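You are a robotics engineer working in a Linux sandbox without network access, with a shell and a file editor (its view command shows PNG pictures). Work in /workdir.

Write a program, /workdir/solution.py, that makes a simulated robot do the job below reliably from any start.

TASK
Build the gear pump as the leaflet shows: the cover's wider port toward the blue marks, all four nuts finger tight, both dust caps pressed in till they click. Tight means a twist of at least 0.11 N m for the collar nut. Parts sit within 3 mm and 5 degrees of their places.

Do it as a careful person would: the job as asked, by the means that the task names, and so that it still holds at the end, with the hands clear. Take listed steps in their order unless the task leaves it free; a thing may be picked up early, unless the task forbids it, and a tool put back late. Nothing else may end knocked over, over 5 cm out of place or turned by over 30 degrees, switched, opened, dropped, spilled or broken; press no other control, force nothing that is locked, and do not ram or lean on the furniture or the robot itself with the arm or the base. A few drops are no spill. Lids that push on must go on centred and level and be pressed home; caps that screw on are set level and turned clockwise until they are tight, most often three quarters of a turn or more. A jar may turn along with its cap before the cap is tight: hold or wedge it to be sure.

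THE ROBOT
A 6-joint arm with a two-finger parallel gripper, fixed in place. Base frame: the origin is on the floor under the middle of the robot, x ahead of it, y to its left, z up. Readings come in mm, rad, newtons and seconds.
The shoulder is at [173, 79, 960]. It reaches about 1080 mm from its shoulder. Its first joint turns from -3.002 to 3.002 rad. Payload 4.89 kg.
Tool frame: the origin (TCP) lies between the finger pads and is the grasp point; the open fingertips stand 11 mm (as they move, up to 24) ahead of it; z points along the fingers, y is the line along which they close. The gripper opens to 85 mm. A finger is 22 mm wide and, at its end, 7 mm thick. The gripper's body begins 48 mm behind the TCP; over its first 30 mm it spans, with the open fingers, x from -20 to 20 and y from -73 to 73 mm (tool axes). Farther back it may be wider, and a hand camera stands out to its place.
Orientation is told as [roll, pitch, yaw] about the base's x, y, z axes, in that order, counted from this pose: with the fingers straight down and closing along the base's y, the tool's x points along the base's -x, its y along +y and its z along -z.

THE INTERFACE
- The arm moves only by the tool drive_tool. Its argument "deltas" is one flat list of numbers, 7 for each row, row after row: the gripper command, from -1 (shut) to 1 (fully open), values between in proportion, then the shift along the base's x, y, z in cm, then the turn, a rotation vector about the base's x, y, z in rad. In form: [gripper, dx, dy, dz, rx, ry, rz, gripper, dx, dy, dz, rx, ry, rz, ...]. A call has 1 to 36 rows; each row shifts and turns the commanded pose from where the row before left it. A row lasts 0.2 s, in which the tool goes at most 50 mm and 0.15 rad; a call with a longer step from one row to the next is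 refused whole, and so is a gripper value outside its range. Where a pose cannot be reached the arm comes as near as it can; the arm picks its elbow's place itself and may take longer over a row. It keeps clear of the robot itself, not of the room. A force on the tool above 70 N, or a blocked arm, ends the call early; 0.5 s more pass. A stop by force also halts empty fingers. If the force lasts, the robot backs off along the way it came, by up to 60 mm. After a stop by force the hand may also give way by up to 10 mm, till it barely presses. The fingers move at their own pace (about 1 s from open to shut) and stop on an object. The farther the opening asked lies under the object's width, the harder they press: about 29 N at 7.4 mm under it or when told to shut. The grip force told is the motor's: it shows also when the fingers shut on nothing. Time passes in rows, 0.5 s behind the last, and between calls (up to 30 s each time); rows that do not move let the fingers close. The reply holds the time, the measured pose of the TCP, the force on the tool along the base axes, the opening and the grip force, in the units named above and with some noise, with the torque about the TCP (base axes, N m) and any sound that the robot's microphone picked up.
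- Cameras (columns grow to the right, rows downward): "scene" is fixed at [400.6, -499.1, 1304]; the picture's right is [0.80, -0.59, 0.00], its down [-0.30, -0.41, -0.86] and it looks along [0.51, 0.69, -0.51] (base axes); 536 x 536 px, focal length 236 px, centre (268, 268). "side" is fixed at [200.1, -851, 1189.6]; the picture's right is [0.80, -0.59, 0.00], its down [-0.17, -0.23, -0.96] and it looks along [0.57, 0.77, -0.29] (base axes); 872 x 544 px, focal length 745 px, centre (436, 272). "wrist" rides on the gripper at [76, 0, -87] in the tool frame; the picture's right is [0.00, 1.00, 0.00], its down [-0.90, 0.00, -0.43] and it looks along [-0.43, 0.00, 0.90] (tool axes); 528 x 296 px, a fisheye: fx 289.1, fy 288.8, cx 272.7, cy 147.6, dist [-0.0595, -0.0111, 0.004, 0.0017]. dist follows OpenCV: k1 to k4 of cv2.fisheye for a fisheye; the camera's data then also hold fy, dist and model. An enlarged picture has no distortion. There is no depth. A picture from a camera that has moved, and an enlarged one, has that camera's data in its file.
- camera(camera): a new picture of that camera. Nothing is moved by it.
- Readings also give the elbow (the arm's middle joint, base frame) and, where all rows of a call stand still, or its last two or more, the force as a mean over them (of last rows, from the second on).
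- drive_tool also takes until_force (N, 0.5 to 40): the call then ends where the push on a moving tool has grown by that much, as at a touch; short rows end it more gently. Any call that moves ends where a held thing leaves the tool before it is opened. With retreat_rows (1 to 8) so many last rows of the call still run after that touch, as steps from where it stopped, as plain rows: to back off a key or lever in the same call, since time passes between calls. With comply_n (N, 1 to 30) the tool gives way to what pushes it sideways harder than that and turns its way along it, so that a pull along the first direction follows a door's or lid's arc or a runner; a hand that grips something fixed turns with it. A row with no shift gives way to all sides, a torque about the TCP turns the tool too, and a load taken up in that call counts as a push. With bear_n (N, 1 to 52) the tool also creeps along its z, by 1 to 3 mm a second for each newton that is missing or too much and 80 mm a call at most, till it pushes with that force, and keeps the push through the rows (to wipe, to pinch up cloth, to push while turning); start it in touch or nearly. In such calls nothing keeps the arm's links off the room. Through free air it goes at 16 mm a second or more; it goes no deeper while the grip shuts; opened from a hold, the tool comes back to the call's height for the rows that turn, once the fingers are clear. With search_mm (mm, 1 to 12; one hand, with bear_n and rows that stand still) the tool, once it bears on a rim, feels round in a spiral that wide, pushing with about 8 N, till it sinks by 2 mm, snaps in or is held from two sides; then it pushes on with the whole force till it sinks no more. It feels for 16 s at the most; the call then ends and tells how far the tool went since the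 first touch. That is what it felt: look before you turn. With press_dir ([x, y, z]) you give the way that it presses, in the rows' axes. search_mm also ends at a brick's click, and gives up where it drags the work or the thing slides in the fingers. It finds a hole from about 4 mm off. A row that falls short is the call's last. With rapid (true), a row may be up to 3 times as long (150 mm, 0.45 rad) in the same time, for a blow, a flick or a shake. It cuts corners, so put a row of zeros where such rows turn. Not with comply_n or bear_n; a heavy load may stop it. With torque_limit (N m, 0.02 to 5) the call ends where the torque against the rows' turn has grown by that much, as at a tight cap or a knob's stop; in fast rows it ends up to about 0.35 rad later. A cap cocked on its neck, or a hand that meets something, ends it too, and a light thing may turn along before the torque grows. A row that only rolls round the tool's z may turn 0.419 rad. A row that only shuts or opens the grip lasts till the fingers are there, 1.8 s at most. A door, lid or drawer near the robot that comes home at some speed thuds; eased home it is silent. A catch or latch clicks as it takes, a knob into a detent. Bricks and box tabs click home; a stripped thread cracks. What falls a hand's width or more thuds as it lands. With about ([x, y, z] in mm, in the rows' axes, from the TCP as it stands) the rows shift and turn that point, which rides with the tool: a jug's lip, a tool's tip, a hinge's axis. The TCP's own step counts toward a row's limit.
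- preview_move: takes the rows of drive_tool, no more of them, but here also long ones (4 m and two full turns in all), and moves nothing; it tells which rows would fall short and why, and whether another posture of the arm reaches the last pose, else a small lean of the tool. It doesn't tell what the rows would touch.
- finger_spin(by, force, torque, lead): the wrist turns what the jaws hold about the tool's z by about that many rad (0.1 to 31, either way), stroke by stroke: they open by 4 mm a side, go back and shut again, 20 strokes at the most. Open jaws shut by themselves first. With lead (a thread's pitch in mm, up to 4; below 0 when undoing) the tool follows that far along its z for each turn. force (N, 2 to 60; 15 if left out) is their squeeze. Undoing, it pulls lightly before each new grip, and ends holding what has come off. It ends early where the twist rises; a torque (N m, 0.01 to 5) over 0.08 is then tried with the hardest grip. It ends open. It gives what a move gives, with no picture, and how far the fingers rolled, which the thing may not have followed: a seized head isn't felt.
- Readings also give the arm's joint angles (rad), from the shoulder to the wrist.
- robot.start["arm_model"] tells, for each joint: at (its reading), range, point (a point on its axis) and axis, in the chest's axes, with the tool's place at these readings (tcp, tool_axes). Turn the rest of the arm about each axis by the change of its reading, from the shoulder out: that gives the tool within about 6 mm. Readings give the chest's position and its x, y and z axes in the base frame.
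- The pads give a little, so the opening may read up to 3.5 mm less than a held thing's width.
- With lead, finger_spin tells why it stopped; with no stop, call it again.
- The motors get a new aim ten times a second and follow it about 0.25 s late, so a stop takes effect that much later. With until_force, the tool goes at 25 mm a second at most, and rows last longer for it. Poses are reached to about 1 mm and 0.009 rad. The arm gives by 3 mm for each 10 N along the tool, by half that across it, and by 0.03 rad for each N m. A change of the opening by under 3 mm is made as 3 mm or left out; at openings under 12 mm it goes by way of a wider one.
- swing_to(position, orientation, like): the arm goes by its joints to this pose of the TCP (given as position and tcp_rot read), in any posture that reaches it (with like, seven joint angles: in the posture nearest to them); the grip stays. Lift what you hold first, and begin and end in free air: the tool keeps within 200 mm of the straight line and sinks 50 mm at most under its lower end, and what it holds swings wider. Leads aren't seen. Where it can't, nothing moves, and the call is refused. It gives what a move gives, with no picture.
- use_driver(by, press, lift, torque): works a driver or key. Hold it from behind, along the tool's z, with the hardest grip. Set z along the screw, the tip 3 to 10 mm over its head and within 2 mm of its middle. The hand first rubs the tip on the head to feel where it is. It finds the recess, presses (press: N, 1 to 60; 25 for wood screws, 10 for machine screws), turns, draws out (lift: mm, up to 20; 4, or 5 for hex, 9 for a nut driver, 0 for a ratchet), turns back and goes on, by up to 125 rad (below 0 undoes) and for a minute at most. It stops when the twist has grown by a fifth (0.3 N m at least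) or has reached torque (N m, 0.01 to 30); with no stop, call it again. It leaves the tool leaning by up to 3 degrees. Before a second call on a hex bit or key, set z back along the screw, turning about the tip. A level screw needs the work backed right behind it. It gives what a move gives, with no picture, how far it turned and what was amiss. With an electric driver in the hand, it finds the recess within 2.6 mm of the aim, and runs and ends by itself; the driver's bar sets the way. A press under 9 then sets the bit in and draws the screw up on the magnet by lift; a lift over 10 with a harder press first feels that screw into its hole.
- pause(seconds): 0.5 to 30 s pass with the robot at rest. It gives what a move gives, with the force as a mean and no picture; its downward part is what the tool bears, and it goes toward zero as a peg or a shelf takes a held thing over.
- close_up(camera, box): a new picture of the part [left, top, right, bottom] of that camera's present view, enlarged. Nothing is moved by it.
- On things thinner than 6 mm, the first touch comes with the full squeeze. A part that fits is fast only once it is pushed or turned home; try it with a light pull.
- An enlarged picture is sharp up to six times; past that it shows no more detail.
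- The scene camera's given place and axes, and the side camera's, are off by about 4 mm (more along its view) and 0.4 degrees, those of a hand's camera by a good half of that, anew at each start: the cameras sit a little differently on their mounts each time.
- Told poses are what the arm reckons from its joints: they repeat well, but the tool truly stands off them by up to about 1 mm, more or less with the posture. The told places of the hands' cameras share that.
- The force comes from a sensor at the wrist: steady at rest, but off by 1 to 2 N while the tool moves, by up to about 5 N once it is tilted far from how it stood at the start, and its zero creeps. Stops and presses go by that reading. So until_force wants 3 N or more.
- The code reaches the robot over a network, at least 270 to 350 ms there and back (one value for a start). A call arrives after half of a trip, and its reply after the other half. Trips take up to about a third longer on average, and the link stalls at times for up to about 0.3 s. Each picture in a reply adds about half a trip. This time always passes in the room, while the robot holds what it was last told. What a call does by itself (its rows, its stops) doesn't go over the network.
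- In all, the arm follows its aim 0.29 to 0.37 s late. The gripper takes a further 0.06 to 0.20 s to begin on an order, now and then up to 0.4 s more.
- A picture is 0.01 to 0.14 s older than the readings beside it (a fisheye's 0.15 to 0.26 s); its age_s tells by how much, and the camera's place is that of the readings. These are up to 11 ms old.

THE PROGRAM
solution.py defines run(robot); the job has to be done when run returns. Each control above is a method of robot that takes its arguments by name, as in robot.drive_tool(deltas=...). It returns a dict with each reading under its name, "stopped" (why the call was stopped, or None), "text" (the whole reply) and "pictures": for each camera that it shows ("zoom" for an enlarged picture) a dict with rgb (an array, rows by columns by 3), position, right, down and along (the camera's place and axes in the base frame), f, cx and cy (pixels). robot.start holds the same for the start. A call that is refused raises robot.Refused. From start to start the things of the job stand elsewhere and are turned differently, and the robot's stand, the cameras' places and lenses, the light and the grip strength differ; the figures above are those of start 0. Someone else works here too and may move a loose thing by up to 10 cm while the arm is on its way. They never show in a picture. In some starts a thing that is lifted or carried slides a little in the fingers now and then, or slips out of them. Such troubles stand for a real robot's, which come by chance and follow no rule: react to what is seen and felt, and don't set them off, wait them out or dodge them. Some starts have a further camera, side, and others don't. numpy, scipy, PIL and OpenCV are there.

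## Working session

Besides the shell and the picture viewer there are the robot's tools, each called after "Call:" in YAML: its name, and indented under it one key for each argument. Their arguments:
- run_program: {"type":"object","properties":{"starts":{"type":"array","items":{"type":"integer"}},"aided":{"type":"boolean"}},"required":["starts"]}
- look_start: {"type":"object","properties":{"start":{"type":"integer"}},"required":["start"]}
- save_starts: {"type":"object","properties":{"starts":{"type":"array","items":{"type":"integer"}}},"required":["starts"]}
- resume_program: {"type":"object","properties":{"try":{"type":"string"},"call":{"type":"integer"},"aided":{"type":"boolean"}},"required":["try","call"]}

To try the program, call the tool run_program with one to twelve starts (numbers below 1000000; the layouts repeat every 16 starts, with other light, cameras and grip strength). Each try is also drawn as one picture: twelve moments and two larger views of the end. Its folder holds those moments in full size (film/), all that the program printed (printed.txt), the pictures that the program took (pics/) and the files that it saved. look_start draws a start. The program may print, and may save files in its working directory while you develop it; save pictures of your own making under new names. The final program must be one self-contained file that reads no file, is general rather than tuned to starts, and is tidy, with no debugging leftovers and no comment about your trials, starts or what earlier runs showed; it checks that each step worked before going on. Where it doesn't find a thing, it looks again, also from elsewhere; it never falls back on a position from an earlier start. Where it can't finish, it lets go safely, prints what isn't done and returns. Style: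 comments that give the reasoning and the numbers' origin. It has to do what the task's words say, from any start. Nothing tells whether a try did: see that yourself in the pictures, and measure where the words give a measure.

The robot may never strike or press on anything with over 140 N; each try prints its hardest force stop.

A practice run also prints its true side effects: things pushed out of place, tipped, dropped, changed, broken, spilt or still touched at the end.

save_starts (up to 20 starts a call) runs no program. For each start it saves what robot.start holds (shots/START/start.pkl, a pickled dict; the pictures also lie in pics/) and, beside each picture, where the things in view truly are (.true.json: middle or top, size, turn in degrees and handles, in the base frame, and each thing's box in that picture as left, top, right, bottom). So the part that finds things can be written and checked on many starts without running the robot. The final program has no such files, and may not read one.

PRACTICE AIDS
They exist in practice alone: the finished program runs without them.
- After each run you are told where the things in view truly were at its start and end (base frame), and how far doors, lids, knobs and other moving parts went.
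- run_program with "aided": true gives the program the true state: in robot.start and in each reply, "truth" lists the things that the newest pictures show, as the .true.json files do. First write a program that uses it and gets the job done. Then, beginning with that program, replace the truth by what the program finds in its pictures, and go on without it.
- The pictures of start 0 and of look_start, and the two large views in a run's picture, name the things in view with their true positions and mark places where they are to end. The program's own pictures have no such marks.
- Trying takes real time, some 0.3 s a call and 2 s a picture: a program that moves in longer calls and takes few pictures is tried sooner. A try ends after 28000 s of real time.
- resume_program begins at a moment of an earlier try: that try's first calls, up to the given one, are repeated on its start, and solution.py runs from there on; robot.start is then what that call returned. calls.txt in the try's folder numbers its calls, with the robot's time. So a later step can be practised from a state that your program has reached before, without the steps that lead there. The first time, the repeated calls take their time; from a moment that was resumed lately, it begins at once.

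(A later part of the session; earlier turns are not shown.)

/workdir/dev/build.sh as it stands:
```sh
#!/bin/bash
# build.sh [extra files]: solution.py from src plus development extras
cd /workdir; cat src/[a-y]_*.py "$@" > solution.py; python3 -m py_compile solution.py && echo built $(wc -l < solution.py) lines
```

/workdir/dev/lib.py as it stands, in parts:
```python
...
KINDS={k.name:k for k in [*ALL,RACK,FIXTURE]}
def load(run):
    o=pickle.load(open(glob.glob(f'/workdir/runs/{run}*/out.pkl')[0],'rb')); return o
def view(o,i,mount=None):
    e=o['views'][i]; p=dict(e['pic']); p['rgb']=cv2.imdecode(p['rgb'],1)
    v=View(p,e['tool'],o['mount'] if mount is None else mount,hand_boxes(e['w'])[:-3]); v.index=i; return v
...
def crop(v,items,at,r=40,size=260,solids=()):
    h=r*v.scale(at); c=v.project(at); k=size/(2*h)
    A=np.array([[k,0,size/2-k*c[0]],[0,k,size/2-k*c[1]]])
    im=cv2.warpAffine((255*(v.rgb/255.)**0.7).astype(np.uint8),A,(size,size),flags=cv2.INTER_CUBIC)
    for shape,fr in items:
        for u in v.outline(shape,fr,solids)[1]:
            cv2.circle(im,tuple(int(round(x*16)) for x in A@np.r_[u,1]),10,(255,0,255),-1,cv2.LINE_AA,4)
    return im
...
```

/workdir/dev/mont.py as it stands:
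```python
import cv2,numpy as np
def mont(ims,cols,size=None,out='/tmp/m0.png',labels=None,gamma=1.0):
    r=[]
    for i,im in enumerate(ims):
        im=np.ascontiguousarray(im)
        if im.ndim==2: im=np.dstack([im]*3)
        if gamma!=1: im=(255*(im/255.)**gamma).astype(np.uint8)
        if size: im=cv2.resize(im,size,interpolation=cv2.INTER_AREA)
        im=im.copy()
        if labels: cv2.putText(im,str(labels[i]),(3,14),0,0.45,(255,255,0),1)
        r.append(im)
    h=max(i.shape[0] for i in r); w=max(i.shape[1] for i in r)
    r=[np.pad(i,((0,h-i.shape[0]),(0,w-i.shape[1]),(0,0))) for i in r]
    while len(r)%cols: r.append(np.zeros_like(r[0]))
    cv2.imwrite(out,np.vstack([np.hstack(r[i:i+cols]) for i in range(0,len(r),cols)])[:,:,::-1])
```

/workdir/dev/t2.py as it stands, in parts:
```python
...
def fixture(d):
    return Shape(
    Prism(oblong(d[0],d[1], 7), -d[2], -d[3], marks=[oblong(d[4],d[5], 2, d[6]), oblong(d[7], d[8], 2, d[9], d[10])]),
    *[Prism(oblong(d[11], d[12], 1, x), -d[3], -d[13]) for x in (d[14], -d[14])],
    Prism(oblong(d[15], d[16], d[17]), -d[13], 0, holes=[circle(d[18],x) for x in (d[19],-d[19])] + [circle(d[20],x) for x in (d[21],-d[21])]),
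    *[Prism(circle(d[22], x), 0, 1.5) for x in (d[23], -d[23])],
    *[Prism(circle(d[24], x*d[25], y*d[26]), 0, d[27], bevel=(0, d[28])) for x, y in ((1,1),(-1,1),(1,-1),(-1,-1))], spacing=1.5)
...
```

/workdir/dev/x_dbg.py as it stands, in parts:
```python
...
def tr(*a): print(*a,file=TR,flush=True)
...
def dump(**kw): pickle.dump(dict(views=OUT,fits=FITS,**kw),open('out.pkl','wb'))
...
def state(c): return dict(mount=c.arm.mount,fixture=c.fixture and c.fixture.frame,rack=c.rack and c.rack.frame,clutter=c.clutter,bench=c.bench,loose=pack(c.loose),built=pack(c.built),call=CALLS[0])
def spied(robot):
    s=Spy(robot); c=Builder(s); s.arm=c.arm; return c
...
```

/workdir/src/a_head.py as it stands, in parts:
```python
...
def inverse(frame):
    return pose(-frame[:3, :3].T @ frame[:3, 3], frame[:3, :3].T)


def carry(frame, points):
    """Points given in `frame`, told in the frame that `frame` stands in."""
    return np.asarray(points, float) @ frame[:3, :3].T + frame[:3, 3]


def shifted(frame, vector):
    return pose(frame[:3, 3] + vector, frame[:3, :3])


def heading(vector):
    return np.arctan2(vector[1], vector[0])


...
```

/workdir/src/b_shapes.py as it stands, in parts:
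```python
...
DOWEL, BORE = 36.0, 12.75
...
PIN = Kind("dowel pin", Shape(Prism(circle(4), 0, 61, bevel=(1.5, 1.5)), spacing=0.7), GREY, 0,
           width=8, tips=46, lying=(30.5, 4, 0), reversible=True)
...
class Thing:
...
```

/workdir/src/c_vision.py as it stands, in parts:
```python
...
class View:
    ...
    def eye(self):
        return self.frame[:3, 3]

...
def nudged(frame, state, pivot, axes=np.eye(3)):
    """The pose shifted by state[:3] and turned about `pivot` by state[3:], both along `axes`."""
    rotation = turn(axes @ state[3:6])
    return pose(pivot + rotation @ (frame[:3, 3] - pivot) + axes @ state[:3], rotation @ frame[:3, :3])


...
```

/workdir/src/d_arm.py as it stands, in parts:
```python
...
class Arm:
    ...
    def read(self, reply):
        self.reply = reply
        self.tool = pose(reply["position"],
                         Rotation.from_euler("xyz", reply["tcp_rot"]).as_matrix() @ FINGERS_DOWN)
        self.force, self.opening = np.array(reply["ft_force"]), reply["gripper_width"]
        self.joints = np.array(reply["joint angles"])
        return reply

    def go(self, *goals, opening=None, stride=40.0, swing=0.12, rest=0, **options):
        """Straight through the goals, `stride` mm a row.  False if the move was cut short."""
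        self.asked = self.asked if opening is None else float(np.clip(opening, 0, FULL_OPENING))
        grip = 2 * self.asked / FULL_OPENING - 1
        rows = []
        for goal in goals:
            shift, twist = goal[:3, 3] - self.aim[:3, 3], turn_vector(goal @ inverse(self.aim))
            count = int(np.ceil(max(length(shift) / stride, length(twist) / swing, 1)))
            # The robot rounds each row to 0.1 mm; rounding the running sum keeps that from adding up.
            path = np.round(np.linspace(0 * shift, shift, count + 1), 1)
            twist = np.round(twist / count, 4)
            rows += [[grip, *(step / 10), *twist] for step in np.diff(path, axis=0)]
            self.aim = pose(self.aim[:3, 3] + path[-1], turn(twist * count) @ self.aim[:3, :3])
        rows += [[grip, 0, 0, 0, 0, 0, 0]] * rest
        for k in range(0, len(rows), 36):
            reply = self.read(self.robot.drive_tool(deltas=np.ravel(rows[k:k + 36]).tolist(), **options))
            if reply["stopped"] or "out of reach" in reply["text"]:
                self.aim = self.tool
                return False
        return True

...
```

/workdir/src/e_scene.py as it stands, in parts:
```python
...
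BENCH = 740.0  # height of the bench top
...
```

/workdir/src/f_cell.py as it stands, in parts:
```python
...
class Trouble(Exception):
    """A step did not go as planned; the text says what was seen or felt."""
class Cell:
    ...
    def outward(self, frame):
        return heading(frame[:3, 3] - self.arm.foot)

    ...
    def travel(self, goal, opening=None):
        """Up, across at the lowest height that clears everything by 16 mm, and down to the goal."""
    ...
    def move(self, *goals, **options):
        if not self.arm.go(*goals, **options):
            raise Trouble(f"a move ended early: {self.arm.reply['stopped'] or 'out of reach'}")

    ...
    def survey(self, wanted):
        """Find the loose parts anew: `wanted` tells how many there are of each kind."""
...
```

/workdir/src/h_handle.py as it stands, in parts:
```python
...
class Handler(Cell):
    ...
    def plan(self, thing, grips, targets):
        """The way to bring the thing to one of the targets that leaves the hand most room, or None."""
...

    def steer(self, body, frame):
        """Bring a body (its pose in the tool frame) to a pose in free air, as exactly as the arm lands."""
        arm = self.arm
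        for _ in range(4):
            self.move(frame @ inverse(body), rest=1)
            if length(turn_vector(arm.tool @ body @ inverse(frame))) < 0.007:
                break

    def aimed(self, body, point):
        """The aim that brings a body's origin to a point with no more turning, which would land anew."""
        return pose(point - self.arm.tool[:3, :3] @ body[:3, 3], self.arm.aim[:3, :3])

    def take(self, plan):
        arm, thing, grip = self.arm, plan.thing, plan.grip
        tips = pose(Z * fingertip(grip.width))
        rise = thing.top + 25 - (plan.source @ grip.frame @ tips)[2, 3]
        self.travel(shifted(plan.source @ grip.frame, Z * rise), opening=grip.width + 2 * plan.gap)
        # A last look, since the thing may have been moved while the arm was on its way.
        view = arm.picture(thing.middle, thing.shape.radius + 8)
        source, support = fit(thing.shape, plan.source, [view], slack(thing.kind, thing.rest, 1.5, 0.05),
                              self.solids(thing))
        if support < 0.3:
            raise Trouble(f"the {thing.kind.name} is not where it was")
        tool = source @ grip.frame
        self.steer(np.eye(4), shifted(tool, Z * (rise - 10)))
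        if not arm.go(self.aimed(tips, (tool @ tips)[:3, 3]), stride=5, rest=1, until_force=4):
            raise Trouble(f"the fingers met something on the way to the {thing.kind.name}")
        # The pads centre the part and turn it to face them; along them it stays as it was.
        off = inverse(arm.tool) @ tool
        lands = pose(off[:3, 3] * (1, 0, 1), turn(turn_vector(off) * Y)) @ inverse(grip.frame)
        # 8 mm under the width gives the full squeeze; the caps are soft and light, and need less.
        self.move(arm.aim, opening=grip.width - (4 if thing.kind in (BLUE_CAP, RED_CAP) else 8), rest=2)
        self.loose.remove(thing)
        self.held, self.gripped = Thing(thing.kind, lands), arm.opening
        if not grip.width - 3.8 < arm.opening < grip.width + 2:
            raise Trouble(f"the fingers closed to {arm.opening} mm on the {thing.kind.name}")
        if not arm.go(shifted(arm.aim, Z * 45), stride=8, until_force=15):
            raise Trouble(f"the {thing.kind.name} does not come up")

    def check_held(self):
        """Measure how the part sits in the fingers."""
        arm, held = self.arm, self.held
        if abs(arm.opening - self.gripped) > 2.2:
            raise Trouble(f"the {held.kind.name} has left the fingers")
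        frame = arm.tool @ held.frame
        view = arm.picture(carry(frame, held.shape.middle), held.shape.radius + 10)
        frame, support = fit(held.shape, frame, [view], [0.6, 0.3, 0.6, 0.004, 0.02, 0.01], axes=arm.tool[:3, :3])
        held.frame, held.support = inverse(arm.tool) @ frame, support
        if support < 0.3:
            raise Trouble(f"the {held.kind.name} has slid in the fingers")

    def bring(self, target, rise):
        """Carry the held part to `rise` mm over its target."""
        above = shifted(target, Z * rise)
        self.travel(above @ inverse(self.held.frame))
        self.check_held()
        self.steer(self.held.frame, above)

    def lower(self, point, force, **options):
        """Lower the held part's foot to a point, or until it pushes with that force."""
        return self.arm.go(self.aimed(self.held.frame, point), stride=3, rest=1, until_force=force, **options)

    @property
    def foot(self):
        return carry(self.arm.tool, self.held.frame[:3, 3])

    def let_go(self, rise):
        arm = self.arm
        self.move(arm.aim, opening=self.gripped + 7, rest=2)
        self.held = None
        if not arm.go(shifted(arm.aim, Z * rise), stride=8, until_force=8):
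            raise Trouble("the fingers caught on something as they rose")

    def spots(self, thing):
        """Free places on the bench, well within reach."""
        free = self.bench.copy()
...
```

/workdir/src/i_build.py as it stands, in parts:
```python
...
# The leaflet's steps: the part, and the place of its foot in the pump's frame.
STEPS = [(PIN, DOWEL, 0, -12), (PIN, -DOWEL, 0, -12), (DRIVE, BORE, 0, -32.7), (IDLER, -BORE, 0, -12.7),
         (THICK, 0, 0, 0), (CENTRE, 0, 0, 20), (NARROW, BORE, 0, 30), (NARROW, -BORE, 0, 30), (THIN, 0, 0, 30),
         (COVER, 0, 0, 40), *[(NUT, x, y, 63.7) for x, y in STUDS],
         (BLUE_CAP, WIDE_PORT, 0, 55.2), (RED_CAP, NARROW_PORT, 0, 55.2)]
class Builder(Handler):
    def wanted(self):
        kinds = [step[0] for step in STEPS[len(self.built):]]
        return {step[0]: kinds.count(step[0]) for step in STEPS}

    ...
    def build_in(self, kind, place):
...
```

```bash
cd /workdir && sed -n '/STEP 0/,$p' runs/013_start1/trace.txt | cut -c1-230
```

```text
STEP 0 dowel pin
  #45 t115 drive_ 30  p [ 830.1 -288.   875.5] d [ 0.1 -0.2 -0.2] r [1 3 0] F [ 0.4 -0.6  0.6] T [0.1  0.06 0.01] w 0.0 25.1  
 fit0 look dowel pin standing s 0.86 like 0.80 at [ 827.4 -279.4  775.9] d [-0.   0.8  0. ]
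 plan dowel pin 0.3s ('cost 0.0 gap 5.0 w 8.0 z', [0.0, 0.0, -1.0], 'swivel 0.08 -0.06', 'to', [730.0, 36.0, 774.0])
  #47 t120 drive_ 13  p [ 827.6 -279.4  855.9] d [ 0.2  0.  -0.1] r [-1  2  2] F [ 0.3 -0.8  0.6] T [0.13 0.06 0.  ] w 18.1 0.1  
 fit1 take dowel pin s 0.96 d(tool) [ 0.07 -0.22  0.  ] r [0 0 0]
  #49 t122 drive_ 2  p [ 827.7 -279.2  845.6] d [ 0.4  0.4 -0.4] r [-1  2  2] F [-0.7 -0.7  0.5] T [ 0.09 -0.08  0.01] w 18.1 0.1  
  #50 t124 drive_ 7 {'until_force': 4} p [ 827.7 -279.4  816.1] d [0.3 0.1 0.1] r [-1  2  2] F [-0.5  0.2  1.1] T [-0.03 -0.05  0.03] w 18.1 0.1  
  #51 t126 drive_ 3  p [ 827.7 -279.4  816.1] d [0.3 0.1 0.1] r [-1  2  2] F [-0.6  0.2  1. ] T [-0.03 -0.08  0.02] w 8.0 32.9  ['mean force: [-0.47, 0.28, 1.06]']
  #52 t129 drive_ 6 {'until_force': 15} p [ 827.7 -279.2  861.1] d [0.3 0.3 0.1] r [-1  2  2] F [ 0.3 -0.4  0.3] T [0.03 0.05 0.  ] w 8.0 32.8  
  #53 t133 drive_ 17  p [730.5  36.  945.1] d [-0.1 -0.  -0.1] r [ 2 -5 -2] F [ 0.6 -0.7 -0.3] T [ 0.11  0.06 -0.01] w 8.0 32.7  ['mean force: [0.24, -0.39, 0.04]']
 fit2 check_held dowel pin s 0.97 d(tool) [-0.03  0.13 -0.07] r [0 4 0]
  #55 t135 drive_ 2  p [730.5  36.  945.1] d [0.1 0.2 0. ] r [ 2 -1 -2] F [ 0.6 -0.8  0.3] T [ 0.11  0.07 -0.01] w 8.0 32.6  
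  #56 t143 drive_ 36 {'until_force': 10} p [730.1  36.  842.8] d [-0.2  0.3  0.8] r [ 2 -1 -2] F [-0.7 -0.4  3.5] T [ 0.04 -0.02  0.  ] w 8.0 32.6  
  #57 t145 drive_ 3  p [730.2  35.9 842.1] d [-0.1  0.2  0.1] r [ 2 -1 -2] F [-0.5 -0.6  0.5] T [ 0.08 -0.03  0.  ] w 14.4 0.1  ['mean force: [-0.42, -0.56, 0.98]']
  #58 t147 drive_ 5 {'until_force': 8} p [730.3  36.  881.8] d [-0.   0.3 -0.2] r [ 2  1 -2] F [-0.1 -1.   0.1] T [ 0.12  0.   -0.03] w 14.4 0.0  
 fit3 confirm dowel pin s 0.96 d(tool) [0.1  0.1  1.36] r [ 1 -3 -1]
STEP 1 dowel pin
  #60 t152 drive_ 16  p [ 829.  -329.   875.7] d [ 0.1 -0.2  0. ] r [-1  2  0] F [ 0.5 -0.7  0.5] T [0.1  0.08 0.02] w 14.4 0.0  
 fit4 look dowel pin standing s 0.85 like 0.80 at [ 827.  -321.7  775.9] d [ 0.2 -0.7 -0. ]
 plan dowel pin 0.3s ('cost 0.0 gap 5.0 w 8.0 z', [0.0, 0.0, -1.0], 'swivel 0.13 0.05', 'to', [730.0, -36.0, 774.0])
  #62 t157 drive_ 14  p [ 827.1 -321.7  855.9] d [ 0.1 -0.  -0.1] r [-2 -1  2] F [ 0.1 -0.6  0.8] T [0.1  0.03 0.02] w 18.4 0.0  
 fit5 take dowel pin s 0.97 d(tool) [-0.05  0.4  -0.01] r [0 0 0]
  #64 t159 drive_ 2  p [ 826.8 -320.7  845.7] d [-0.3  0.6 -0.3] r [-2 -1  2] F [-0.1 -0.3  0.5] T [ 0.02 -0.02  0.  ] w 18.4 0.1  
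  #65 t161 drive_ 7 {'until_force': 4} p [ 827.1 -321.   815.9] d [-0.   0.2 -0.1] r [-2 -1  2] F [ 0.4 -0.9  0.5] T [0.11 0.05 0.01] w 18.4 0.0  
  #66 t163 drive_ 3  p [ 827.1 -320.9  816. ] d [-0.   0.3  0. ] r [-2 -1  2] F [ 0.5 -0.8  0.6] T [0.1  0.05 0.01] w 8.0 32.8  ['mean force: [0.42, -0.77, 0.62]']
  #67 t166 drive_ 6 {'until_force': 15} p [ 826.8 -321.4  860.6] d [-0.3 -0.2 -0.4] r [-2 -1  2] F [ 0.1 -0.4 -0.2] T [ 0.06  0.01 -0.01] w 8.0 32.8  
  #68 t170 drive_ 16  p [730.3 -36.2 944.8] d [ 0.3 -0.2 -0.2] r [0 0 3] F [ 0.7 -0.2  0.4] T [ 0.04  0.1  -0.01] w 8.0 32.9  ['mean force: [0.09, -0.24, 0.26]']
 fit6 check_held dowel pin s 0.95 d(tool) [-0.11  0.05 -0.11] r [1 1 0]
  #70 t172 drive_ 2  p [730.4 -36.2 944.8] d [ 0.5 -0.1 -0.1] r [-1  1  3] F [ 0.3 -0.4  0.5] T [0.06 0.03 0.  ] w 8.0 32.8  
  #71 t180 drive_ 36 {'until_force': 10} p [730.4 -36.  842.8] d [ 0.4 -0.   1. ] r [-1  1  1] F [ 0.  -1.1  2.5] T [0.13 0.02 0.01] w 8.0 33.1  
  #72 t182 drive_ 3  p [730.3 -36.  841.7] d [ 0.3 -0.  -0.1] r [-1  1  1] F [-0.2 -1.2  1.7] T [ 0.18 -0.01  0.02] w 14.4 0.2  ['mean force: [-0.19, -1.24, 1.7]']
  #73 t184 drive_ 5 {'until_force': 8} p [730.3 -35.8 881.5] d [ 0.3  0.2 -0.3] r [-1  1  1] F [ 1.  -0.8  0.1] T [ 0.09  0.16 -0.02] w 14.4 0.1  
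 fit7 confirm dowel pin s 0.97 d(tool) [0.1  0.03 1.35] r [ 0 -3 -2]
STEP 2 drive gear
  #75 t188 drive_ 12  p [ 697.  -272.6  892.5] d [0.1 0.3 0.2] r [0 0 5] F [ 0.4 -0.8  0.6] T [ 0.12  0.07 -0.02] w 14.4 0.0  ['mean force: [0.17, -0.89, 0.62]']
 fit8 look drive gear standing s 0.68 like 0.51 at [ 694.3 -270.   779.7] d [0.1 0.8 0. ]
 fit9 look idler gear standing s 0.48 like 0.53 at [ 700.6 -273.   769.6] d [ 6.5 -2.2  0. ]
 plan drive gear 0.4s ('cost 0.9 gap 5.0 w 12.0 z', [0.06, 0.0, -1.0], 'swivel 0.16 1.55', 'to', [730.0, 13.0, 754.0])
  #77 t192 drive_ 7  p [ 692.8 -269.7  868.5] d [-0.  -0.1 -0.4] r [3 3 3] F [-0.3 -0.7  1. ] T [ 0.09 -0.02  0.01] w 22.4 0.1  
 fit10 take drive gear s 0.87 d(tool) [ 0.21 -0.33 -0.02] r [0 0 1]
  #79 t194 drive_ 2  p [ 693.  -269.6  859.2] d [0.4 0.3 0.3] r [3 3 4] F [-0.8 -0.5  0.7] T [ 0.06 -0.13  0.01] w 22.4 0.1  
  #80 t197 drive_ 8 {'until_force': 4} p [ 692.6 -269.8  824.7] d [0.  0.1 0.4] r [3 3 4] F [ 0.  -0.5  0.5] T [0.09 0.02 0.02] w 22.4 0.0  
  #81 t199 drive_ 3  p [ 692.6 -269.7  824.8] d [0.  0.2 0.5] r [3 3 4] F [-0.4 -0.1  0.5] T [ 0.05 -0.03  0.02] w 12.0 26.6  ['mean force: [-0.19, -0.39, 0.47]']
  #82 t202 drive_ 6 {'until_force': 15} p [ 692.4 -269.5  869.3] d [-0.2  0.4  0. ] r [3 3 4] F [-0.3 -0.8 -1.4] T [ 0.1  -0.02  0.01] w 12.0 25.5  
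  #83 t207 drive_ 24  p [730.1  11.8 958.4] d [-0.1  0.5 -0.7] r [ 0 -2  4] F [ 0.5 -0.7 -0.7] T [0.07 0.07 0.02] w 12.0 26.3  ['mean force: [0.17, -1.02, -1.09]']
 fit11 check_held drive gear s 0.85 d(tool) [-0.28  0.04 -0.15] r [ 2  2 -1]
  #85 t209 drive_ 2  p [730.4  11.  959. ] d [0.1 0.1 0. ] r [-2 -4  8] F [ 0.2 -0.9 -0.8] T [0.12 0.05 0.01] w 12.0 26.1  
  #86 t210 drive_ 2  p [730.4  11.  959.1] d [0.1 0.1 0.1] r [-2 -4  8] F [ 0.4 -1.1 -0.8] T [0.14 0.07 0.01] w 12.0 26.4  ['mean force: [0.22, -0.91, -0.83]']
  #87 t212 drive_ 2  p [730.4  11.  959.1] d [0.1 0.1 0.1] r [-2 -4  8] F [ 0.  -0.8 -0.7] T [0.1  0.02 0.01] w 12.0 26.1  ['mean force: [0.19, -0.92, -0.88]']
  #88 t213 drive_ 2  p [730.4  11.  959.1] d [0.1 0.1 0.1] r [-2 -4  8] F [ 0.2 -0.7 -0.9] T [0.1  0.03 0.01] w 12.0 25.8  ['mean force: [0.24, -0.95, -0.86]']
  #89 t221 drive_ 36 {'until_force': 10} p [730.5  11.3 853.1] d [ 0.5  0.2 17.9] r [-2 -4  8] F [ 0.7  0.1 -1.1] T [-0.01  0.12  0.01] w 12.0 25.9  
  #90 t224 drive_ 7 {'until_force': 10} p [730.5  10.9 838.6] d [ 0.5 -0.2  3.4] r [-2 -4  8] F [-3.3  0.2  7. ] T [ 0.05 -0.07  0.02] w 12.0 25.4  
  #91 t226 drive_ 3  p [730.5  10.8 838.6] d [ 0.5 -0.3  3.4] r [-2 -4  8] F [-0.7 -0.4  0.8] T [ 0.06 -0.09  0.02] w 19.2 0.0  ['mean force: [-0.7, -0.19, 0.65]']
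  #92 t229 drive_ 5 {'until_force': 8} p [730.3  11.  875.3] d [ 0.3 -0.1  0.1] r [-2 -4  8] F [-0.3  0.  -0.2] T [-0.01 -0.04 -0.01] w 19.2 0.0  
 fit12 confirm drive gear s 0.85 d(tool) [ 0.05 -0.11 -0.27] r [-1  5 -3]
STEP 3 idler gear
  #94 t235 drive_ 22  p [ 833.  -233.1  900.6] d [-0.2  0.4  0.2] r [ 3 -1  4] F [ 0.  -0.5  0.5] T [0.09 0.04 0.02] w 19.2 0.1  ['mean force: [0.28, -0.62, 0.43]']
 fit13 look idler gear standing s 0.72 like 0.58 at [ 827.6 -231.3  795.8] d [ 0.2 -0.4  0. ]
 plan idler gear 0.7s ('cost 0.9 gap 5.0 w 12.0 z', [0.06, 0.02, -1.0], 'swivel 0.28 -1.56', 'to', [730.0, -13.0, 774.0])
  #96 t239 drive_ 8  p [ 826.1 -231.3  874.8] d [-0.  -0.  -0.2] r [-2  4  0] F [ 0.1 -1.  -0.1] T [0.14 0.04 0.  ] w 22.0 0.1  
 fit14 take idler gear s 0.89 d(tool) [ 0.18  0.11 -0.04] r [ 0  0 -6]
  #98 t241 drive_ 2  p [ 826.1 -231.2  864.6] d [ 0.2 -0.  -0.4] r [-2  4  2] F [ 0.3 -0.8  0.7] T [0.11 0.05 0.02] w 22.0 0.1  
  #99 t243 drive_ 8 {'until_force': 4} p [ 826.1 -231.4  830.5] d [ 0.1 -0.2  0. ] r [-2  4  2] F [ 0.3 -0.8  0.7] T [0.11 0.05 0.03] w 22.0 0.1  
  #100 t245 drive_ 3  p [ 826.1 -231.4  830.5] d [ 0.1 -0.2  0. ] r [-2  4  2] F [ 0.5 -0.9  0.7] T [0.12 0.09 0.03] w 11.6 22.5  ['mean force: [0.52, -0.74, 0.67]']
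  #101 t248 drive_ 6 {'until_force': 15} p [ 826.2 -231.2  874.9] d [ 0.2 -0.  -0.6] r [-2  4  2] F [ 0.2  0.1 -0.7] T [-0.02  0.08 -0.01] w 11.6 22.2  
  #102 t253 drive_ 21  p [730.7 -11.2 938.2] d [ 0.5  0.3 -0.6] r [-2  0 -2] F [ 0.2 -1.3 -1. ] T [ 0.17  0.04 -0.01] w 11.6 22.5  ['mean force: [-0.28, -1.04, -1.2]']
 fit15 check_held idler gear s 0.84 d(tool) [-0.04  0.12 -0.08] r [0 3 0]
  #104 t255 drive_ 2  p [730.7 -11.3 938.2] d [ 0.6 -0.  -0.5] r [ 1  0 -1] F [-0.1 -1.3 -1.1] T [ 0.17 -0.01 -0.01] w 11.6 22.8  
  #105 t263 drive_ 36 {'until_force': 10} p [730.6 -11.6 838.6] d [ 0.6 -0.2  3.7] r [ 1  0 -1] F [-2.6 -1.1  6.4] T [0.2  0.05 0.02] w 11.6 22.5  
  #106 t265 drive_ 3  p [730.6 -11.6 838.6] d [ 0.6 -0.2  3.7] r [ 1  0 -1] F [ 0.  -1.4  0.4] T [0.19 0.01 0.02] w 19.2 0.1  ['mean force: [0.0, -1.44, 0.59]']
  #107 t268 drive_ 5 {'until_force': 8} p [730.3 -11.7 875. ] d [ 0.3 -0.3  0.1] r [ 1  0 -1] F [ 0.5 -1.5  0.4] T [0.22 0.1  0.01] w 19.2 0.0  
 fit16 confirm idler gear s 0.84 d(tool) [-0.11  0.3  -1.06] r [ 2  7 -6]
STEP 4 thick housing
  #109 t274 drive_ 21  p [569.3  75.8 870.5] d [ 0.1  0.1 -0.5] r [-2 -2  5] F [ 0.1 -0.3  0.2] T [0.05 0.04 0.02] w 19.2 0.1  
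 fit17 look thick housing standing s 0.84 like 0.71 at [568.4  76.  750.2] d [-0.3 -0.5 -0.1]
 fit18 look thin housing standing s 0.40 like 0.45 at [571.7  75.2 745. ] d [ 3.  -1.3  0. ]
 fit19 look centre plate standing s 0.00 like 0.00 at [574.5  75.4 745. ] d [ 5.8 -1.   0. ]
 fit20 look cover standing s 0.56 like 0.69 at [567.9  76.4 751.8] d [-0.8 -0.  -0.1]
 plan thick housing 0.0s ('cost 0.0 gap 5.0 w 57.8 z', [0.0, 0.0, -1.0], 'swivel -0.07 1.57', 'to', [730.0, -0.0, 786.0])
  #111 t278 drive_ 7  p [568.6  76.2 804.7] d [0.2 0.2 0.2] r [-2 -2  1] F [-0.9 -0.8  0.8] T [ 0.12 -0.14  0.  ] w 67.6 0.1  
 fit21 take thick housing s 0.91 d(tool) [-0.07  0.03 -0.04] r [0 0 0]
  #113 t280 drive_ 2  p [568.8  76.4 794.5] d [ 0.3  0.4 -0.1] r [-2 -2  1] F [ 0.3 -0.1  0.4] T [0.02 0.06 0.  ] w 67.6 0.0  
  #114 t283 drive_ 8 {'until_force': 4} p [568.9  76.4 763.2] d [ 0.5  0.3 -0.5] r [-2 -2  1] F [ 0.3 -0.4  0.1] T [0.06 0.05 0.  ] w 67.6 0.1  
  #115 t285 drive_ 3  p [568.9  76.4 763.2] d [ 0.5  0.3 -0.5] r [-2 -4  1] F [ 0.  -0.5  0.4] T [0.07 0.01 0.  ] w 49.6 0.0  ['mean force: [-0.02, -0.37, 0.55]']
```

```bash
cd /workdir && python3 - <<'E'
p='src/h_handle.py'; s=open(p).read()
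a=s.index('    def steer(self'); b=s.index('    def aimed(self')
s=s[:a]+s[b:]
s=s.replace("        self.steer(np.eye(4), shifted(tool, Z * (rise - 10)))\n","        self.move(shifted(tool, Z * (rise - 10)), rest=1)\n")
s=s.replace("        self.steer(self.held.frame, above)\n","        self.move(above @ inverse(self.held.frame), rest=1)\n")
s=s.replace('''        self.loose.remove(thing)
        self.held, self.gripped = Thing(thing.kind, lands), arm.opening
        if not grip.width - 3.8 < arm.opening < grip.width + 2:
            raise Trouble(f"the fingers closed to {arm.opening} mm on the {thing.kind.name}")
''','''        if not (arm.holds and grip.width - 3.8 < arm.opening < grip.width + 2):
            trouble = Trouble(f"the fingers closed to {arm.opening} mm, not on the {thing.kind.name}")
            self.move(arm.aim, opening=grip.width + 2 * plan.gap, rest=2)
            raise trouble
        self.loose.remove(thing)
        self.held, self.gripped = Thing(thing.kind, lands), arm.opening
''')
s=s.replace("        if abs(arm.opening - self.gripped) > 2.2:\n","        if not arm.holds:\n")
s+='''
    def get_clear(self):
        """After a trouble: rise, and if a part is still in the fingers, set it on a free spot."""
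        arm = self.arm
        arm.go(shifted(arm.tool, Z * 30), stride=4, until_force=20)
        if self.held and arm.holds:
            thing = Thing(self.held.kind, arm.tool @ self.held.frame)
            for spot in self.spots(thing)[:1]:
                turned = nudged(arm.tool, np.r_[0, 0, 0, Z * (heading(spot - arm.foot[:2]) - self.outward(arm.tool))],
                                thing.middle)
                place = np.r_[spot, BENCH + thing.shape.radius + 30]
                self.travel(shifted(turned, place - thing.middle))
                arm.go(shifted(arm.aim, -Z * (thing.shape.radius + 30)), stride=3, until_force=3)
                self.let_go(45)
        self.held = None
'''
open(p,'w').write(s)
p='src/d_arm.py'; s=open(p).read()
s=s.replace('''    def go(self, *goals''','''    @property
    def holds(self):
        """The motor also pulls when the fingers are shut on nothing."""
        return self.reply["gripper_force"] > 4 and self.opening > 1.5

    def go(self, *goals''')
open(p,'w').write(s)
p='src/i_build.py'; s=open(p).read()
s=s.replace("0, -12), (PIN, -DOWEL, 0, -12)","0, -14.2), (PIN, -DOWEL, 0, -14.2)")
open(p,'w').write(s)
E
cat > dev/e7.py <<'E'
def run(robot):
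    c=spied(robot); states=[]; n=0
    try:
        c.survey(c.wanted())
        while len(c.built)<10 and n<4:
            kind,*place=STEPS[len(c.built)]
            states.append(state(c)); tr('STEP',len(c.built),kind.name)
            try: c.build_in(kind,place)
            except Trouble as e:
                print('TROUBLE',e); tr('TROUBLE',e); n+=1; c.get_clear(); c.survey(c.wanted()); continue
            print(kind.name,'depth %.1f'%c.depth,'seen',(inverse(c.fixture.frame)@c.built[-1].frame)[:3,3],'%.2f'%c.built[-1].support)
        states.append(state(c)); print('call',CALLS[0])
    except Trouble as e: print('TROUBLE',e)
    finally: dump(start=robot.start,states=states,**state(c))
E
dev/build.sh dev/x_dbg.py dev/e7.py
```

```text
built 1498 lines
```

Call:
run_program:
  starts: [1]
  aided: true

```text
start 1: the program ran to its end; ended at 743 s after 317 calls; force stops 0; side effects: none; picture: runs/014_start1/film.png
truly, at the start (base frame, mm): dowel pin middle [827.0, -279.0, 775.0], turned -90.0 degrees; dowel pin middle [827.0, -321.0, 775.0], turned -90.0 degrees; drive gear middle [694.0, -270.0, 779.0], turned -158.0 degrees; idler gear middle [827.0, -231.0, 795.0], turned -90.0 degrees; thick gear housing middle [568.0, 76.0, 750.0], turned 4.0 degrees; centre plate middle [618.0, 272.0, 745.0], turned 60.0 degrees; narrow gear middle [544.0, 159.0, 745.0], turned -61.0 degrees; narrow gear middle [710.0, -406.0, 745.0], turned 46.0 degrees; thin gear housing middle [554.0, -124.0, 745.0], turned -113.0 degrees; pump cover middle [839.0, 307.0, 752.0], turned 133.0 degrees; collar nut middle [540.0, -342.0, 748.0], turned -165.0 degrees; collar nut middle [769.0, 127.0, 748.0], turned 159.0 degrees; collar nut middle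 [650.0, -365.0, 748.0], turned 85.0 degrees; collar nut middle [605.0, -290.0, 748.0], turned 121.0 degrees; inlet dust cap middle [539.0, -211.0, 751.0], turned -172.0 degrees; outlet dust cap middle [796.0, -91.0, 749.0], turned -68.0 degrees
truly, at the end (base frame, mm): dowel pin middle [730.0, 36.0, 802.0], turned -74.0 degrees; dowel pin middle [730.0, -36.0, 803.0], turned -74.0 degrees; drive gear middle [730.0, 12.0, 793.0], turned -126.0 degrees; idler gear middle [730.0, -13.0, 803.0], turned -179.0 degrees; thick gear housing middle [730.0, 0.0, 796.0], turned 90.0 degrees; centre plate middle [730.0, -1.0, 811.0], turned -90.0 degrees; narrow gear middle [730.0, 12.0, 821.0], turned 27.0 degrees; narrow gear middle [767.0, -403.0, 745.0], turned 47.0 degrees; thin gear housing middle [554.0, -124.0, 745.0], turned -113.0 degrees; pump cover middle [839.0, 307.0, 752.0], turned 133.0 degrees; collar nut middle [540.0, -342.0, 748.0], turned -165.0 degrees; collar nut middle [769.0, 127.0, 748.0], turned 159.0 degrees; collar nut middle [650.0, -365.0, 748.0], turned 85.0 degrees; collar nut middle [605.0, -290.0, 748.0], turned 121.0 degrees; inlet dust cap middle [539.0, -211.0, 751.0], turned -172.0 degrees; outlet dust cap middle [796.0, -91.0, 749.0], turned -68.0 degrees
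dowel pin depth -0.4 seen [ 36.03   0.   -13.55] 0.90
dowel pin depth -0.3 seen [-36.04   0.   -14.1 ] 0.95
TROUBLE a move ended early: stopped in row 10: the held thing left the tool; the commanded pose is now the measured one
drive gear depth 0.1 seen [ 12.38  -0.13 -33.1 ] 0.85
idler gear depth 0.1 seen [-12.56   0.02 -12.03] 0.84
TROUBLE the thick housing has slid in the fingers
thick housing depth -0.1 seen [-0.1   0.18  0.42] 0.92
TROUBLE the centre plate does not come up
centre plate depth -0.5 seen [-0.03  0.15 20.55] 0.92
narrow gear depth -0.7 seen [12.62  0.04 29.19] 0.95
TROUBLE the fingers closed to 20.3 mm, not on the narrow gear
call 317
```

```bash
cd /workdir; sed -n '/STEP 4/,$p' runs/014_start1/trace.txt | grep -E "fit|plan|STEP|TROUBLE|until_force': 10|stop" | cut -c1-200
```

```text
STEP 4 thick housing
 fit23 look thick housing standing s 0.84 like 0.71 at [568.4  76.  750.1] d [-0.4 -0.3  0.1]
 fit24 look thin housing standing s 0.38 like 0.42 at [571.7  75.1 745. ] d [ 2.9 -1.2  0. ]
 fit25 look centre plate standing s 0.00 like 0.00 at [574.5  75.3 745. ] d [ 5.7 -1.   0. ]
 fit26 look cover standing s 0.55 like 0.70 at [567.8  76.3 751.7] d [-1.  -0.  -0.1]
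 plan thick housing 0.0s ('cost 0.0 gap 5.0 w 57.8 z', [0.0, 0.0, -1.0], 'swivel -0.07 -1.57', 'to', [730.0, -0.0, 787.0])
 fit27 take thick housing s 0.90 d(tool) [-0.07  0.09 -0.15] r [0 0 0]
 fit28 check_held thick housing s 0.18 d(tool) [-0.16 -0.16 -0.1 ] r [0 4 3]
TROUBLE the thick housing has slid in the fingers
  #168 t413 drive_ 28 {'until_force': 3} p [590.2  10.4 770.2] d [ 0.1  0.1 17.1] r [-2  2 -7] F [-0.6 -1.  -1.5] T [ 0.14 -0.06  0.  ] w 58.0 32.6 stopped in row 24: the force on the tool changed by 
STEP 4 thick housing
 fit29 look thick housing standing s 0.85 like 0.73 at [590.3  10.1 750.1] d [-0.4 -0.4  0.2]
 fit30 look thin housing standing s 0.35 like 0.28 at [595.2   8.  745.2] d [ 4.5 -2.5  0.2]
 fit31 look centre plate standing s 0.00 like 0.00 at [595.2  12.4 745.2] d [4.5 1.9 0.2]
 fit32 look cover standing s 0.49 like 0.70 at [589.3  10.5 751.7] d [-1.4 -0.  -0.2]
 plan thick housing 0.0s ('cost 0.0 gap 5.0 w 57.8 z', [0.0, 0.0, -1.0], 'swivel 1.57 -1.57', 'to', [730.0, -0.0, 787.0])
 fit33 take thick housing s 1.00 d(tool) [ 0.06 -0.19 -0.23] r [0 0 0]
 fit34 check_held thick housing s 0.98 d(tool) [ 0.19  0.01 -0.08] r [ 0 -4 -1]
  #212 t522 drive_ 32 {'until_force': 10} p [730.   -0.2 809.8] d [-0.2 -0.3  2.9] r [0 0 4] F [ 1.  -2.7  5.1] T [0.06 0.14 0.07] w 58.0 32.3  
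 fit35 confirm thick housing s 0.92 d(tool) [-0.07 -0.18 -0.42] r [ 0 -2 -2]
STEP 5 centre plate
 fit36 look centre plate standing s 0.89 like 1.00 at [618.  272.4 745.3] d [ 0.4 -0.3 -0. ]
 fit37 look thick housing standing s 0.16 like 0.07 at [612.5 269.9 749.9] d [-5.  -2.8 -0.1]
 fit38 look thin housing standing s 0.20 like 0.06 at [618.1 272.4 745. ] d [ 0.5 -0.2  0. ]
 fit39 look cover standing s 0.16 like 0.07 at [613.1 273.6 751.8] d [-4.5  0.9 -0.1]
 plan centre plate 0.1s ('cost 0.0 gap 5.0 w 57.8 z', [0.0, 0.0, -1.0], 'swivel 0.59 -1.57', 'to', [730.0, -0.0, 807.0])
 fit40 take centre plate s 0.99 d(tool) [ 0.01 -0.18 -0.09] r [0 0 0]
  #223 t548 drive_ 6 {'until_force': 15} p [617.7 272.4 804.2] d [-0.3  0.1 -2. ] r [-2 -3  2] F [-0.6 -1.4  0.1] T [ 0.22 -0.06 -0.01] w 47.7 0.0 stopped in row 6: the held thing left the tool; the c
TROUBLE the centre plate does not come up
STEP 5 centre plate
 fit41 look centre plate standing s 0.89 like 1.00 at [617.6 272.3 744.8] d [ 0.7 -0.6  0. ]
 fit42 look thick housing standing s 0.18 like 0.08 at [613.8 273.2 750. ] d [-3.1  0.3  0. ]
 fit43 look thin housing standing s 0.22 like 0.08 at [617.5 272.2 745. ] d [ 0.6 -0.6 -0. ]
 fit44 look cover standing s 0.16 like 0.09 at [615.8 271.5 751.9] d [-1.1 -1.4  0. ]
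 plan centre plate 0.0s ('cost 0.0 gap 5.0 w 57.8 z', [0.0, 0.0, -1.0], 'swivel 0.61 -1.57', 'to', [730.0, -0.0, 807.0])
 fit45 take centre plate s 0.99 d(tool) [ 0.03  0.34 -0.38] r [ 0  0 -1]
 fit46 check_held centre plate s 0.95 d(tool) [-0.02  0.03 -0.18] r [ 0  0 -5]
  #260 t634 drive_ 25 {'until_force': 10} p [730.2  -0.8 826.7] d [ 0.1 -0.7  2.5] r [-2  2 -1] F [-1.5 -0.5  4.7] T [-0.06  0.12 -0.06] w 58.0 32.3  
 fit47 confirm centre plate s 0.92 d(tool) [-0.04 -0.16 -0.55] r [-1  1  0]
STEP 6 narrow gear
 fit48 look narrow gear standing s 0.67 like 0.50 at [544.5 159.1 744.5] d [ 0.9 -0.2  0. ]
 plan narrow gear 0.3s ('cost 1.4 gap 5.0 w 28.9 z', [0.06, 0.0, -1.0], 'swivel -0.11 1.72', 'to', [730.0, 13.0, 817.0])
 fit49 take narrow gear s 0.93 d(tool) [-0.34  0.4   0.  ] r [0 0 0]
 fit50 check_held narrow gear s 0.92 d(tool) [-0.03 -0.05  0.  ] r [ 0 -5 -1]
  #275 t670 drive_ 22 {'until_force': 10} p [730.8   7.8 842.2] d [-0.   0.1  2.3] r [-1  0 -3] F [-0.9 -0.2  5.8] T [0.11 0.1  0.  ] w 28.9 32.8  
 fit51 confirm narrow gear s 0.95 d(tool) [0.18 0.06 0.8 ] r [ 0 -2 -1]
STEP 7 narrow gear
 fit52 look narrow gear standing s 0.66 like 0.49 at [ 710.4 -405.9  745. ] d [-0.9  0.2  0. ]
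 plan narrow gear 0.8s ('cost 1.8 gap 5.0 w 28.9 z', [0.12, 0.0, -0.99], 'swivel 0.11 -1.40', 'to', [730.0, -13.0, 817.0])
 fit53 take narrow gear s 0.94 d(tool) [-0.17 -0.03  0.  ] r [1 0 5]
TROUBLE the fingers closed to 20.3 mm, not on the narrow gear
```

```bash
cd /workdir && sed -n '/STEP 2/,/STEP 3/p' runs/014_start1/trace.txt | grep -v "drive_ [0-9]*  p.* w 0.0" | cut -c1-250; sed -n '/fit27/,/TROUBLE/p' runs/014_start1/trace.txt | cut -c1-200
cat >> dev/lib.py <<'E'
def solids_of(f): return [Thing(KINDS[n],fr) for n,fr in f['solids']]
def show_fits(run,idx,size=330,prior=False,cols=4):
    o=load(run); ims=[];lab=[]
    for i in idx:
        f=o['fits'][i]; v=view(o,f['view'],o['views'][f['view']]['mount']); k=KINDS[f['kind']]; fr=f['prior'] if prior else f['frame']
        ims.append(crop(v,[(k.shape,fr)],carry(fr,k.shape.middle),k.shape.radius+12,size,solids_of(f))); lab.append('%d %s %s %.2f'%(i,f['who'],k.name,f['support']))
    mont(ims,min(cols,len(ims)),labels=lab)
E
cat > dev/sf.py <<'E'
from lib import *
show_fits(sys.argv[1],[int(a) for a in sys.argv[2:]])
E
python3 dev/sf.py 014_start1 28 34 50 51 2 3 26 52
```

```text
STEP 2 drive gear
  #77 t183 drive_ 12  p [ 697.2 -270.4  892.3] d [0.7 0.3 0.1] r [-1 -2  4] F [ 0.4 -0.7  0.9] T [0.12 0.06 0.  ] w 14.4 0.0  ['mean force: [0.33, -1.02, 0.6]']
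 fit8 look drive gear standing s 0.68 like 0.50 at [ 694.2 -270.5  779.8] d [ 0.7 -1.4  0. ]
 fit9 look idler gear standing s 0.48 like 0.53 at [ 700.5 -273.8  769.6] d [ 7.1 -4.7  0. ]
 plan drive gear 0.3s ('cost 0.9 gap 5.0 w 12.0 z', [0.06, 0.0, -1.0], 'swivel 0.16 1.56', 'to', [730.0, 13.0, 754.0])
  #79 t187 drive_ 7  p [ 692.9 -270.4  869. ] d [ 0.2 -0.3  0. ] r [ 3  0 -1] F [-0.1  0.   0.4] T [0.01 0.01 0.01] w 22.4 0.1  
 fit10 take drive gear s 0.88 d(tool) [ 0.12 -0.17 -0.02] r [ 0  0 -4]
  #81 t188 drive_ 2  p [ 693.  -270.3  858.6] d [ 0.4  0.  -0.4] r [ 3  0 -4] F [ 0.2 -0.9  0.6] T [0.12 0.06 0.02] w 22.4 0.1  
  #82 t191 drive_ 8 {'until_force': 4} p [ 692.8 -270.4  824.2] d [ 0.2 -0.1 -0.2] r [ 3  0 -4] F [ 0.7 -0.1  1.1] T [0.01 0.11 0.02] w 22.4 0.0  
  #83 t193 drive_ 3  p [ 692.8 -270.4  824.2] d [ 0.2 -0.1 -0.2] r [ 4 -2 -4] F [ 0.5 -0.4  1. ] T [0.03 0.09 0.02] w 12.0 26.3  ['mean force: [0.53, -0.22, 1.03]']
  #84 t196 drive_ 6 {'until_force': 15} p [ 692.7 -270.4  869.2] d [ 0.1 -0.1 -0.2] r [ 3 -1 -4] F [ 0.  -0.5 -1.1] T [0.05 0.03 0.  ] w 12.0 26.3  
  #85 t199 drive_ 24  p [ 716.9 -186.1  958.5] d [ -13.1 -197.5   -0.2] r [   -1    -2 -1263] F [0.4 0.4 1. ] T [-0.07  0.06  0.01] w 3.2 0.1 stopped in row 10: the held thing left the tool; the commanded pose is now the measured one ['heard: thud', 
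TROUBLE a move ended early: stopped in row 10: the held thing left the tool; the commanded pose is now the measured one
  #86 t201 drive_ 8 {'until_force': 20} p [ 716.5 -186.   988.4] d [-0.4  0.1 -0.1] r [0 0 0] F [ 0.4 -0.4  0.4] T [0.04 0.06 0.02] w 3.2 0.1  
STEP 2 drive gear
 fit11 look drive gear lying s 0.77 like 0.83 at [ 722.2 -169.8  754.7] d [ 1.8 -0.2 -0. ]
 plan drive gear 0.1s ('cost 2.1 gap 5.0 w 30.0 z', [0.0, -0.83, -0.56], 'swivel 1.56 0.00', 'to', [718.0, -296.0, 740.0])
  #113 t270 drive_ 22  p [ 725.2 -157.7  813.8] d [-0.  -0.2 -0. ] r [1 3 3] F [-0.1 -0.9  0.6] T [ 0.09 -0.03 -0.03] w 40.1 0.1  
 fit12 take drive gear s 0.84 d(tool) [-0.2  -0.03 -0.15] r [-13   0  19]
  #115 t272 drive_ 2  p [ 725.  -157.8  803.8] d [-0.6 -0.4 -0. ] r [1 3 5] F [-0.4 -0.9  0.2] T [ 0.05 -0.04  0.  ] w 40.1 0.0  
  #116 t274 drive_ 8 {'until_force': 4} p [ 725.4 -157.7  769.8] d [-0.2 -0.3  0.5] r [1 3 5] F [-0.4 -0.6  0.5] T [ 0.04 -0.04  0.02] w 40.1 0.1  
  #117 t277 drive_ 3  p [ 725.4 -157.7  769.9] d [-0.2 -0.3  0.6] r [2 2 6] F [-0.2 -0.5  0.8] T [ 0.07 -0.02  0.  ] w 29.6 32.2  ['mean force: [-0.22, -0.59, 0.66]']
  #118 t280 drive_ 6 {'until_force': 15} p [ 725.5 -157.6  814.7] d [-0.1 -0.2  0.4] r [2 2 6] F [-1.  -1.6 -0.9] T [ 0.15 -0.11  0.02] w 29.6 32.2  
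  #119 t286 drive_ 27  p [ 704.  -289.5  817.3] d [-0.3  0.4  0.4] r [-3 -2  3] F [ 0.7 -1.2 -0.6] T [-0.04  0.21  0.08] w 29.6 32.2  ['mean force: [0.5, -1.42, -0.17]']
 fit13 check_held drive gear s 0.73 d(tool) [0.41 0.15 0.25] r [ 1 -2  1]
  #121 t288 drive_ 2  p [ 704.  -289.5  817.3] d [-0.3  0.6 -0.1] r [-3 -4  2] F [ 0.8 -1.5 -0.5] T [0.   0.23 0.11] w 29.6 31.9  
  #122 t291 drive_ 10 {'until_force': 3} p [ 704.5 -290.3  792.2] d [ 0.5 -0.3  0.9] r [-3 -4  4] F [ 0.  -0.7  0.9] T [-0.05  0.16  0.07] w 29.6 31.9 stopped in row 10: the force on the tool changed by as much as was asked; the commanded pose now li
  #123 t293 drive_ 3  p [ 704.5 -290.2  792.2] d [0.  0.1 0. ] r [0 0 0] F [-0.2 -0.4  0.9] T [-0.07  0.15  0.05] w 36.9 0.1  ['mean force: [-0.12, -0.52, 0.99]']
  #124 t296 drive_ 6 {'until_force': 8} p [ 704.3 -289.9  837.3] d [-0.2  0.4  0.1] r [0 0 0] F [ 0.6 -1.4  0.8] T [-0.01  0.24  0.09] w 36.9 0.1  
  #125 t300 drive_ 15  p [ 721.1 -297.7  892.3] d [0.1 0.1 0.2] r [-2  1  2] F [-0.6 -0.7  0.1] T [ 0.12 -0.07 -0.01] w 36.9 0.0  ['mean force: [-0.9, -0.39, 0.07]']
 fit14 look drive gear standing s 0.68 like 0.51 at [ 717.9 -296.3  779.6] d [-0.1 -0.2  0. ]
 fit15 look idler gear standing s 0.48 like 0.55 at [ 724.5 -299.1  769.6] d [ 6.5 -3.   0. ]
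 plan drive gear 0.3s ('cost 0.9 gap 5.0 w 12.0 z', [0.06, 0.0, -1.0], 'swivel 0.19 1.56', 'to', [730.0, 13.0, 754.0])
  #127 t304 drive_ 7  p [ 716.9 -296.3  868.9] d [ 0.4 -0.3  0.1] r [0 2 3] F [-0.7 -0.8  0.5] T [ 0.1  -0.09  0.03] w 21.7 0.1  
 fit16 take drive gear s 0.88 d(tool) [-0.49  0.17  0.  ] r [ 0  0 -4]
  #129 t306 drive_ 2  p [ 716.7 -296.1  858.4] d [-0.3 -0.1 -0.4] r [ 0  2 -2] F [-0.3 -1.   0.6] T [ 0.13 -0.02  0.04] w 21.7 0.0  
  #130 t308 drive_ 8 {'until_force': 4} p [ 717.  -296.3  824.6] d [-0.1 -0.3  0.3] r [ 0  2 -2] F [ 0.1 -0.2  1.1] T [0.04 0.03 0.02] w 21.7 0.0  
  #131 t310 drive_ 3  p [ 717.  -296.3  824.7] d [-0.1 -0.3  0.4] r [ 0  2 -2] F [ 0.2 -0.2  1.1] T [0.04 0.04 0.03] w 12.0 24.2  ['mean force: [0.27, -0.2, 1.0]']
  #132 t313 drive_ 6 {'until_force': 15} p [ 716.9 -296.2  869.3] d [-0.2 -0.2 -0. ] r [ 0  2 -2] F [-0.5  0.  -1.1] T [-0.03 -0.05  0.  ] w 12.0 24.4  
  #133 t319 drive_ 24  p [729.6  10.8 959.3] d [-0.4 -0.4 -0. ] r [ 5  0 -4] F [ 0.6 -1.5 -1.1] T [0.21 0.12 0.  ] w 12.0 24.4  ['mean force: [0.27, -1.1, -0.9]']
 fit17 check_held drive gear s 0.83 d(tool) [ 0.07  0.03 -0.02] r [-2  2  1]
  #135 t320 drive_ 2  p [729.6  10.8 959.3] d [-0.4 -0.4 -0. ] r [ 3  2 -5] F [ 0.6 -1.3 -0.9] T [0.18 0.12 0.01] w 12.0 24.5  
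  #136 t329 drive_ 36 {'until_force': 10} p [730.4  10.9 853.3] d [ 0.3 -0.1 17.9] r [ 3  2 -5] F [-0.3 -0.5 -0.9] T [ 0.1  -0.02  0.01] w 12.0 23.9  
  #137 t331 drive_ 7 {'until_force': 10} p [730.3  11.2 838.5] d [0.2 0.2 3.1] r [ 3  2 -5] F [-2.2 -0.1  6.5] T [0.16 0.03 0.  ] w 12.0 24.3  
  #138 t334 drive_ 3  p [730.3  11.2 838.5] d [0.2 0.2 3.1] r [ 3  2 -5] F [-0.3 -1.1  0.8] T [ 0.18 -0.05  0.  ] w 19.2 0.0  ['mean force: [-0.38, -1.19, 0.62]']
  #139 t336 drive_ 5 {'until_force': 8} p [730.   11.  875.6] d [-0.1 -0.   0.2] r [ 3  2 -5] F [ 0.  -0.4  0. ] T [0.06 0.02 0.  ] w 19.2 0.1  
 fit18 confirm drive gear s 0.85 d(tool) [ 0.17 -0.14  0.39] r [0 6 8]
STEP 3 idler gear
 fit27 take thick housing s 0.90 d(tool) [-0.07  0.09 -0.15] r [0 0 0]
  #160 t388 drive_ 2  p [568.4  75.7 794.9] d [-0.  -0.3  0.3] r [-2 -2 -7] F [-0.5 -0.9  0.6] T [ 0.13 -0.04  0.02] w 67.6 0.1  
  #161 t391 drive_ 8 {'until_force': 4} p [568.2  75.9 763.5] d [-0.2 -0.2 -0.2] r [-2 -2 -7] F [-0.1 -0.4  0.7] T [0.06 0.01 0.02] w 67.6 0.1  
  #162 t393 drive_ 3  p [568.2  75.9 763.8] d [-0.2 -0.2  0.1] r [ 0 -3 -7] F [ 0.3 -0.6  0.3] T [ 0.11 -0.02  0.01] w 58.0 32.5  ['mean force: [-0.14, -0.47, 1.0]']
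  #163 t395 drive_ 6 {'until_force': 15} p [568.1  76.  808.5] d [-0.3 -0.1 -0.2] r [ 0 -3 -7] F [-0.2 -0.8 -1.4] T [ 0.12 -0.03 -0.01] w 58.0 32.3  
  #164 t401 drive_ 22  p [730.1   0.6 898.1] d [0.  0.5 0.2] r [-3 -2 -4] F [-0.4 -0.3 -1.6] T [ 0.04 -0.03  0.02] w 58.0 32.4  ['mean force: [-0.26, -0.23, -1.62]']
 fit28 check_held thick housing s 0.18 d(tool) [-0.16 -0.16 -0.1 ] r [0 4 3]
TROUBLE the thick housing has slid in the fingers
```

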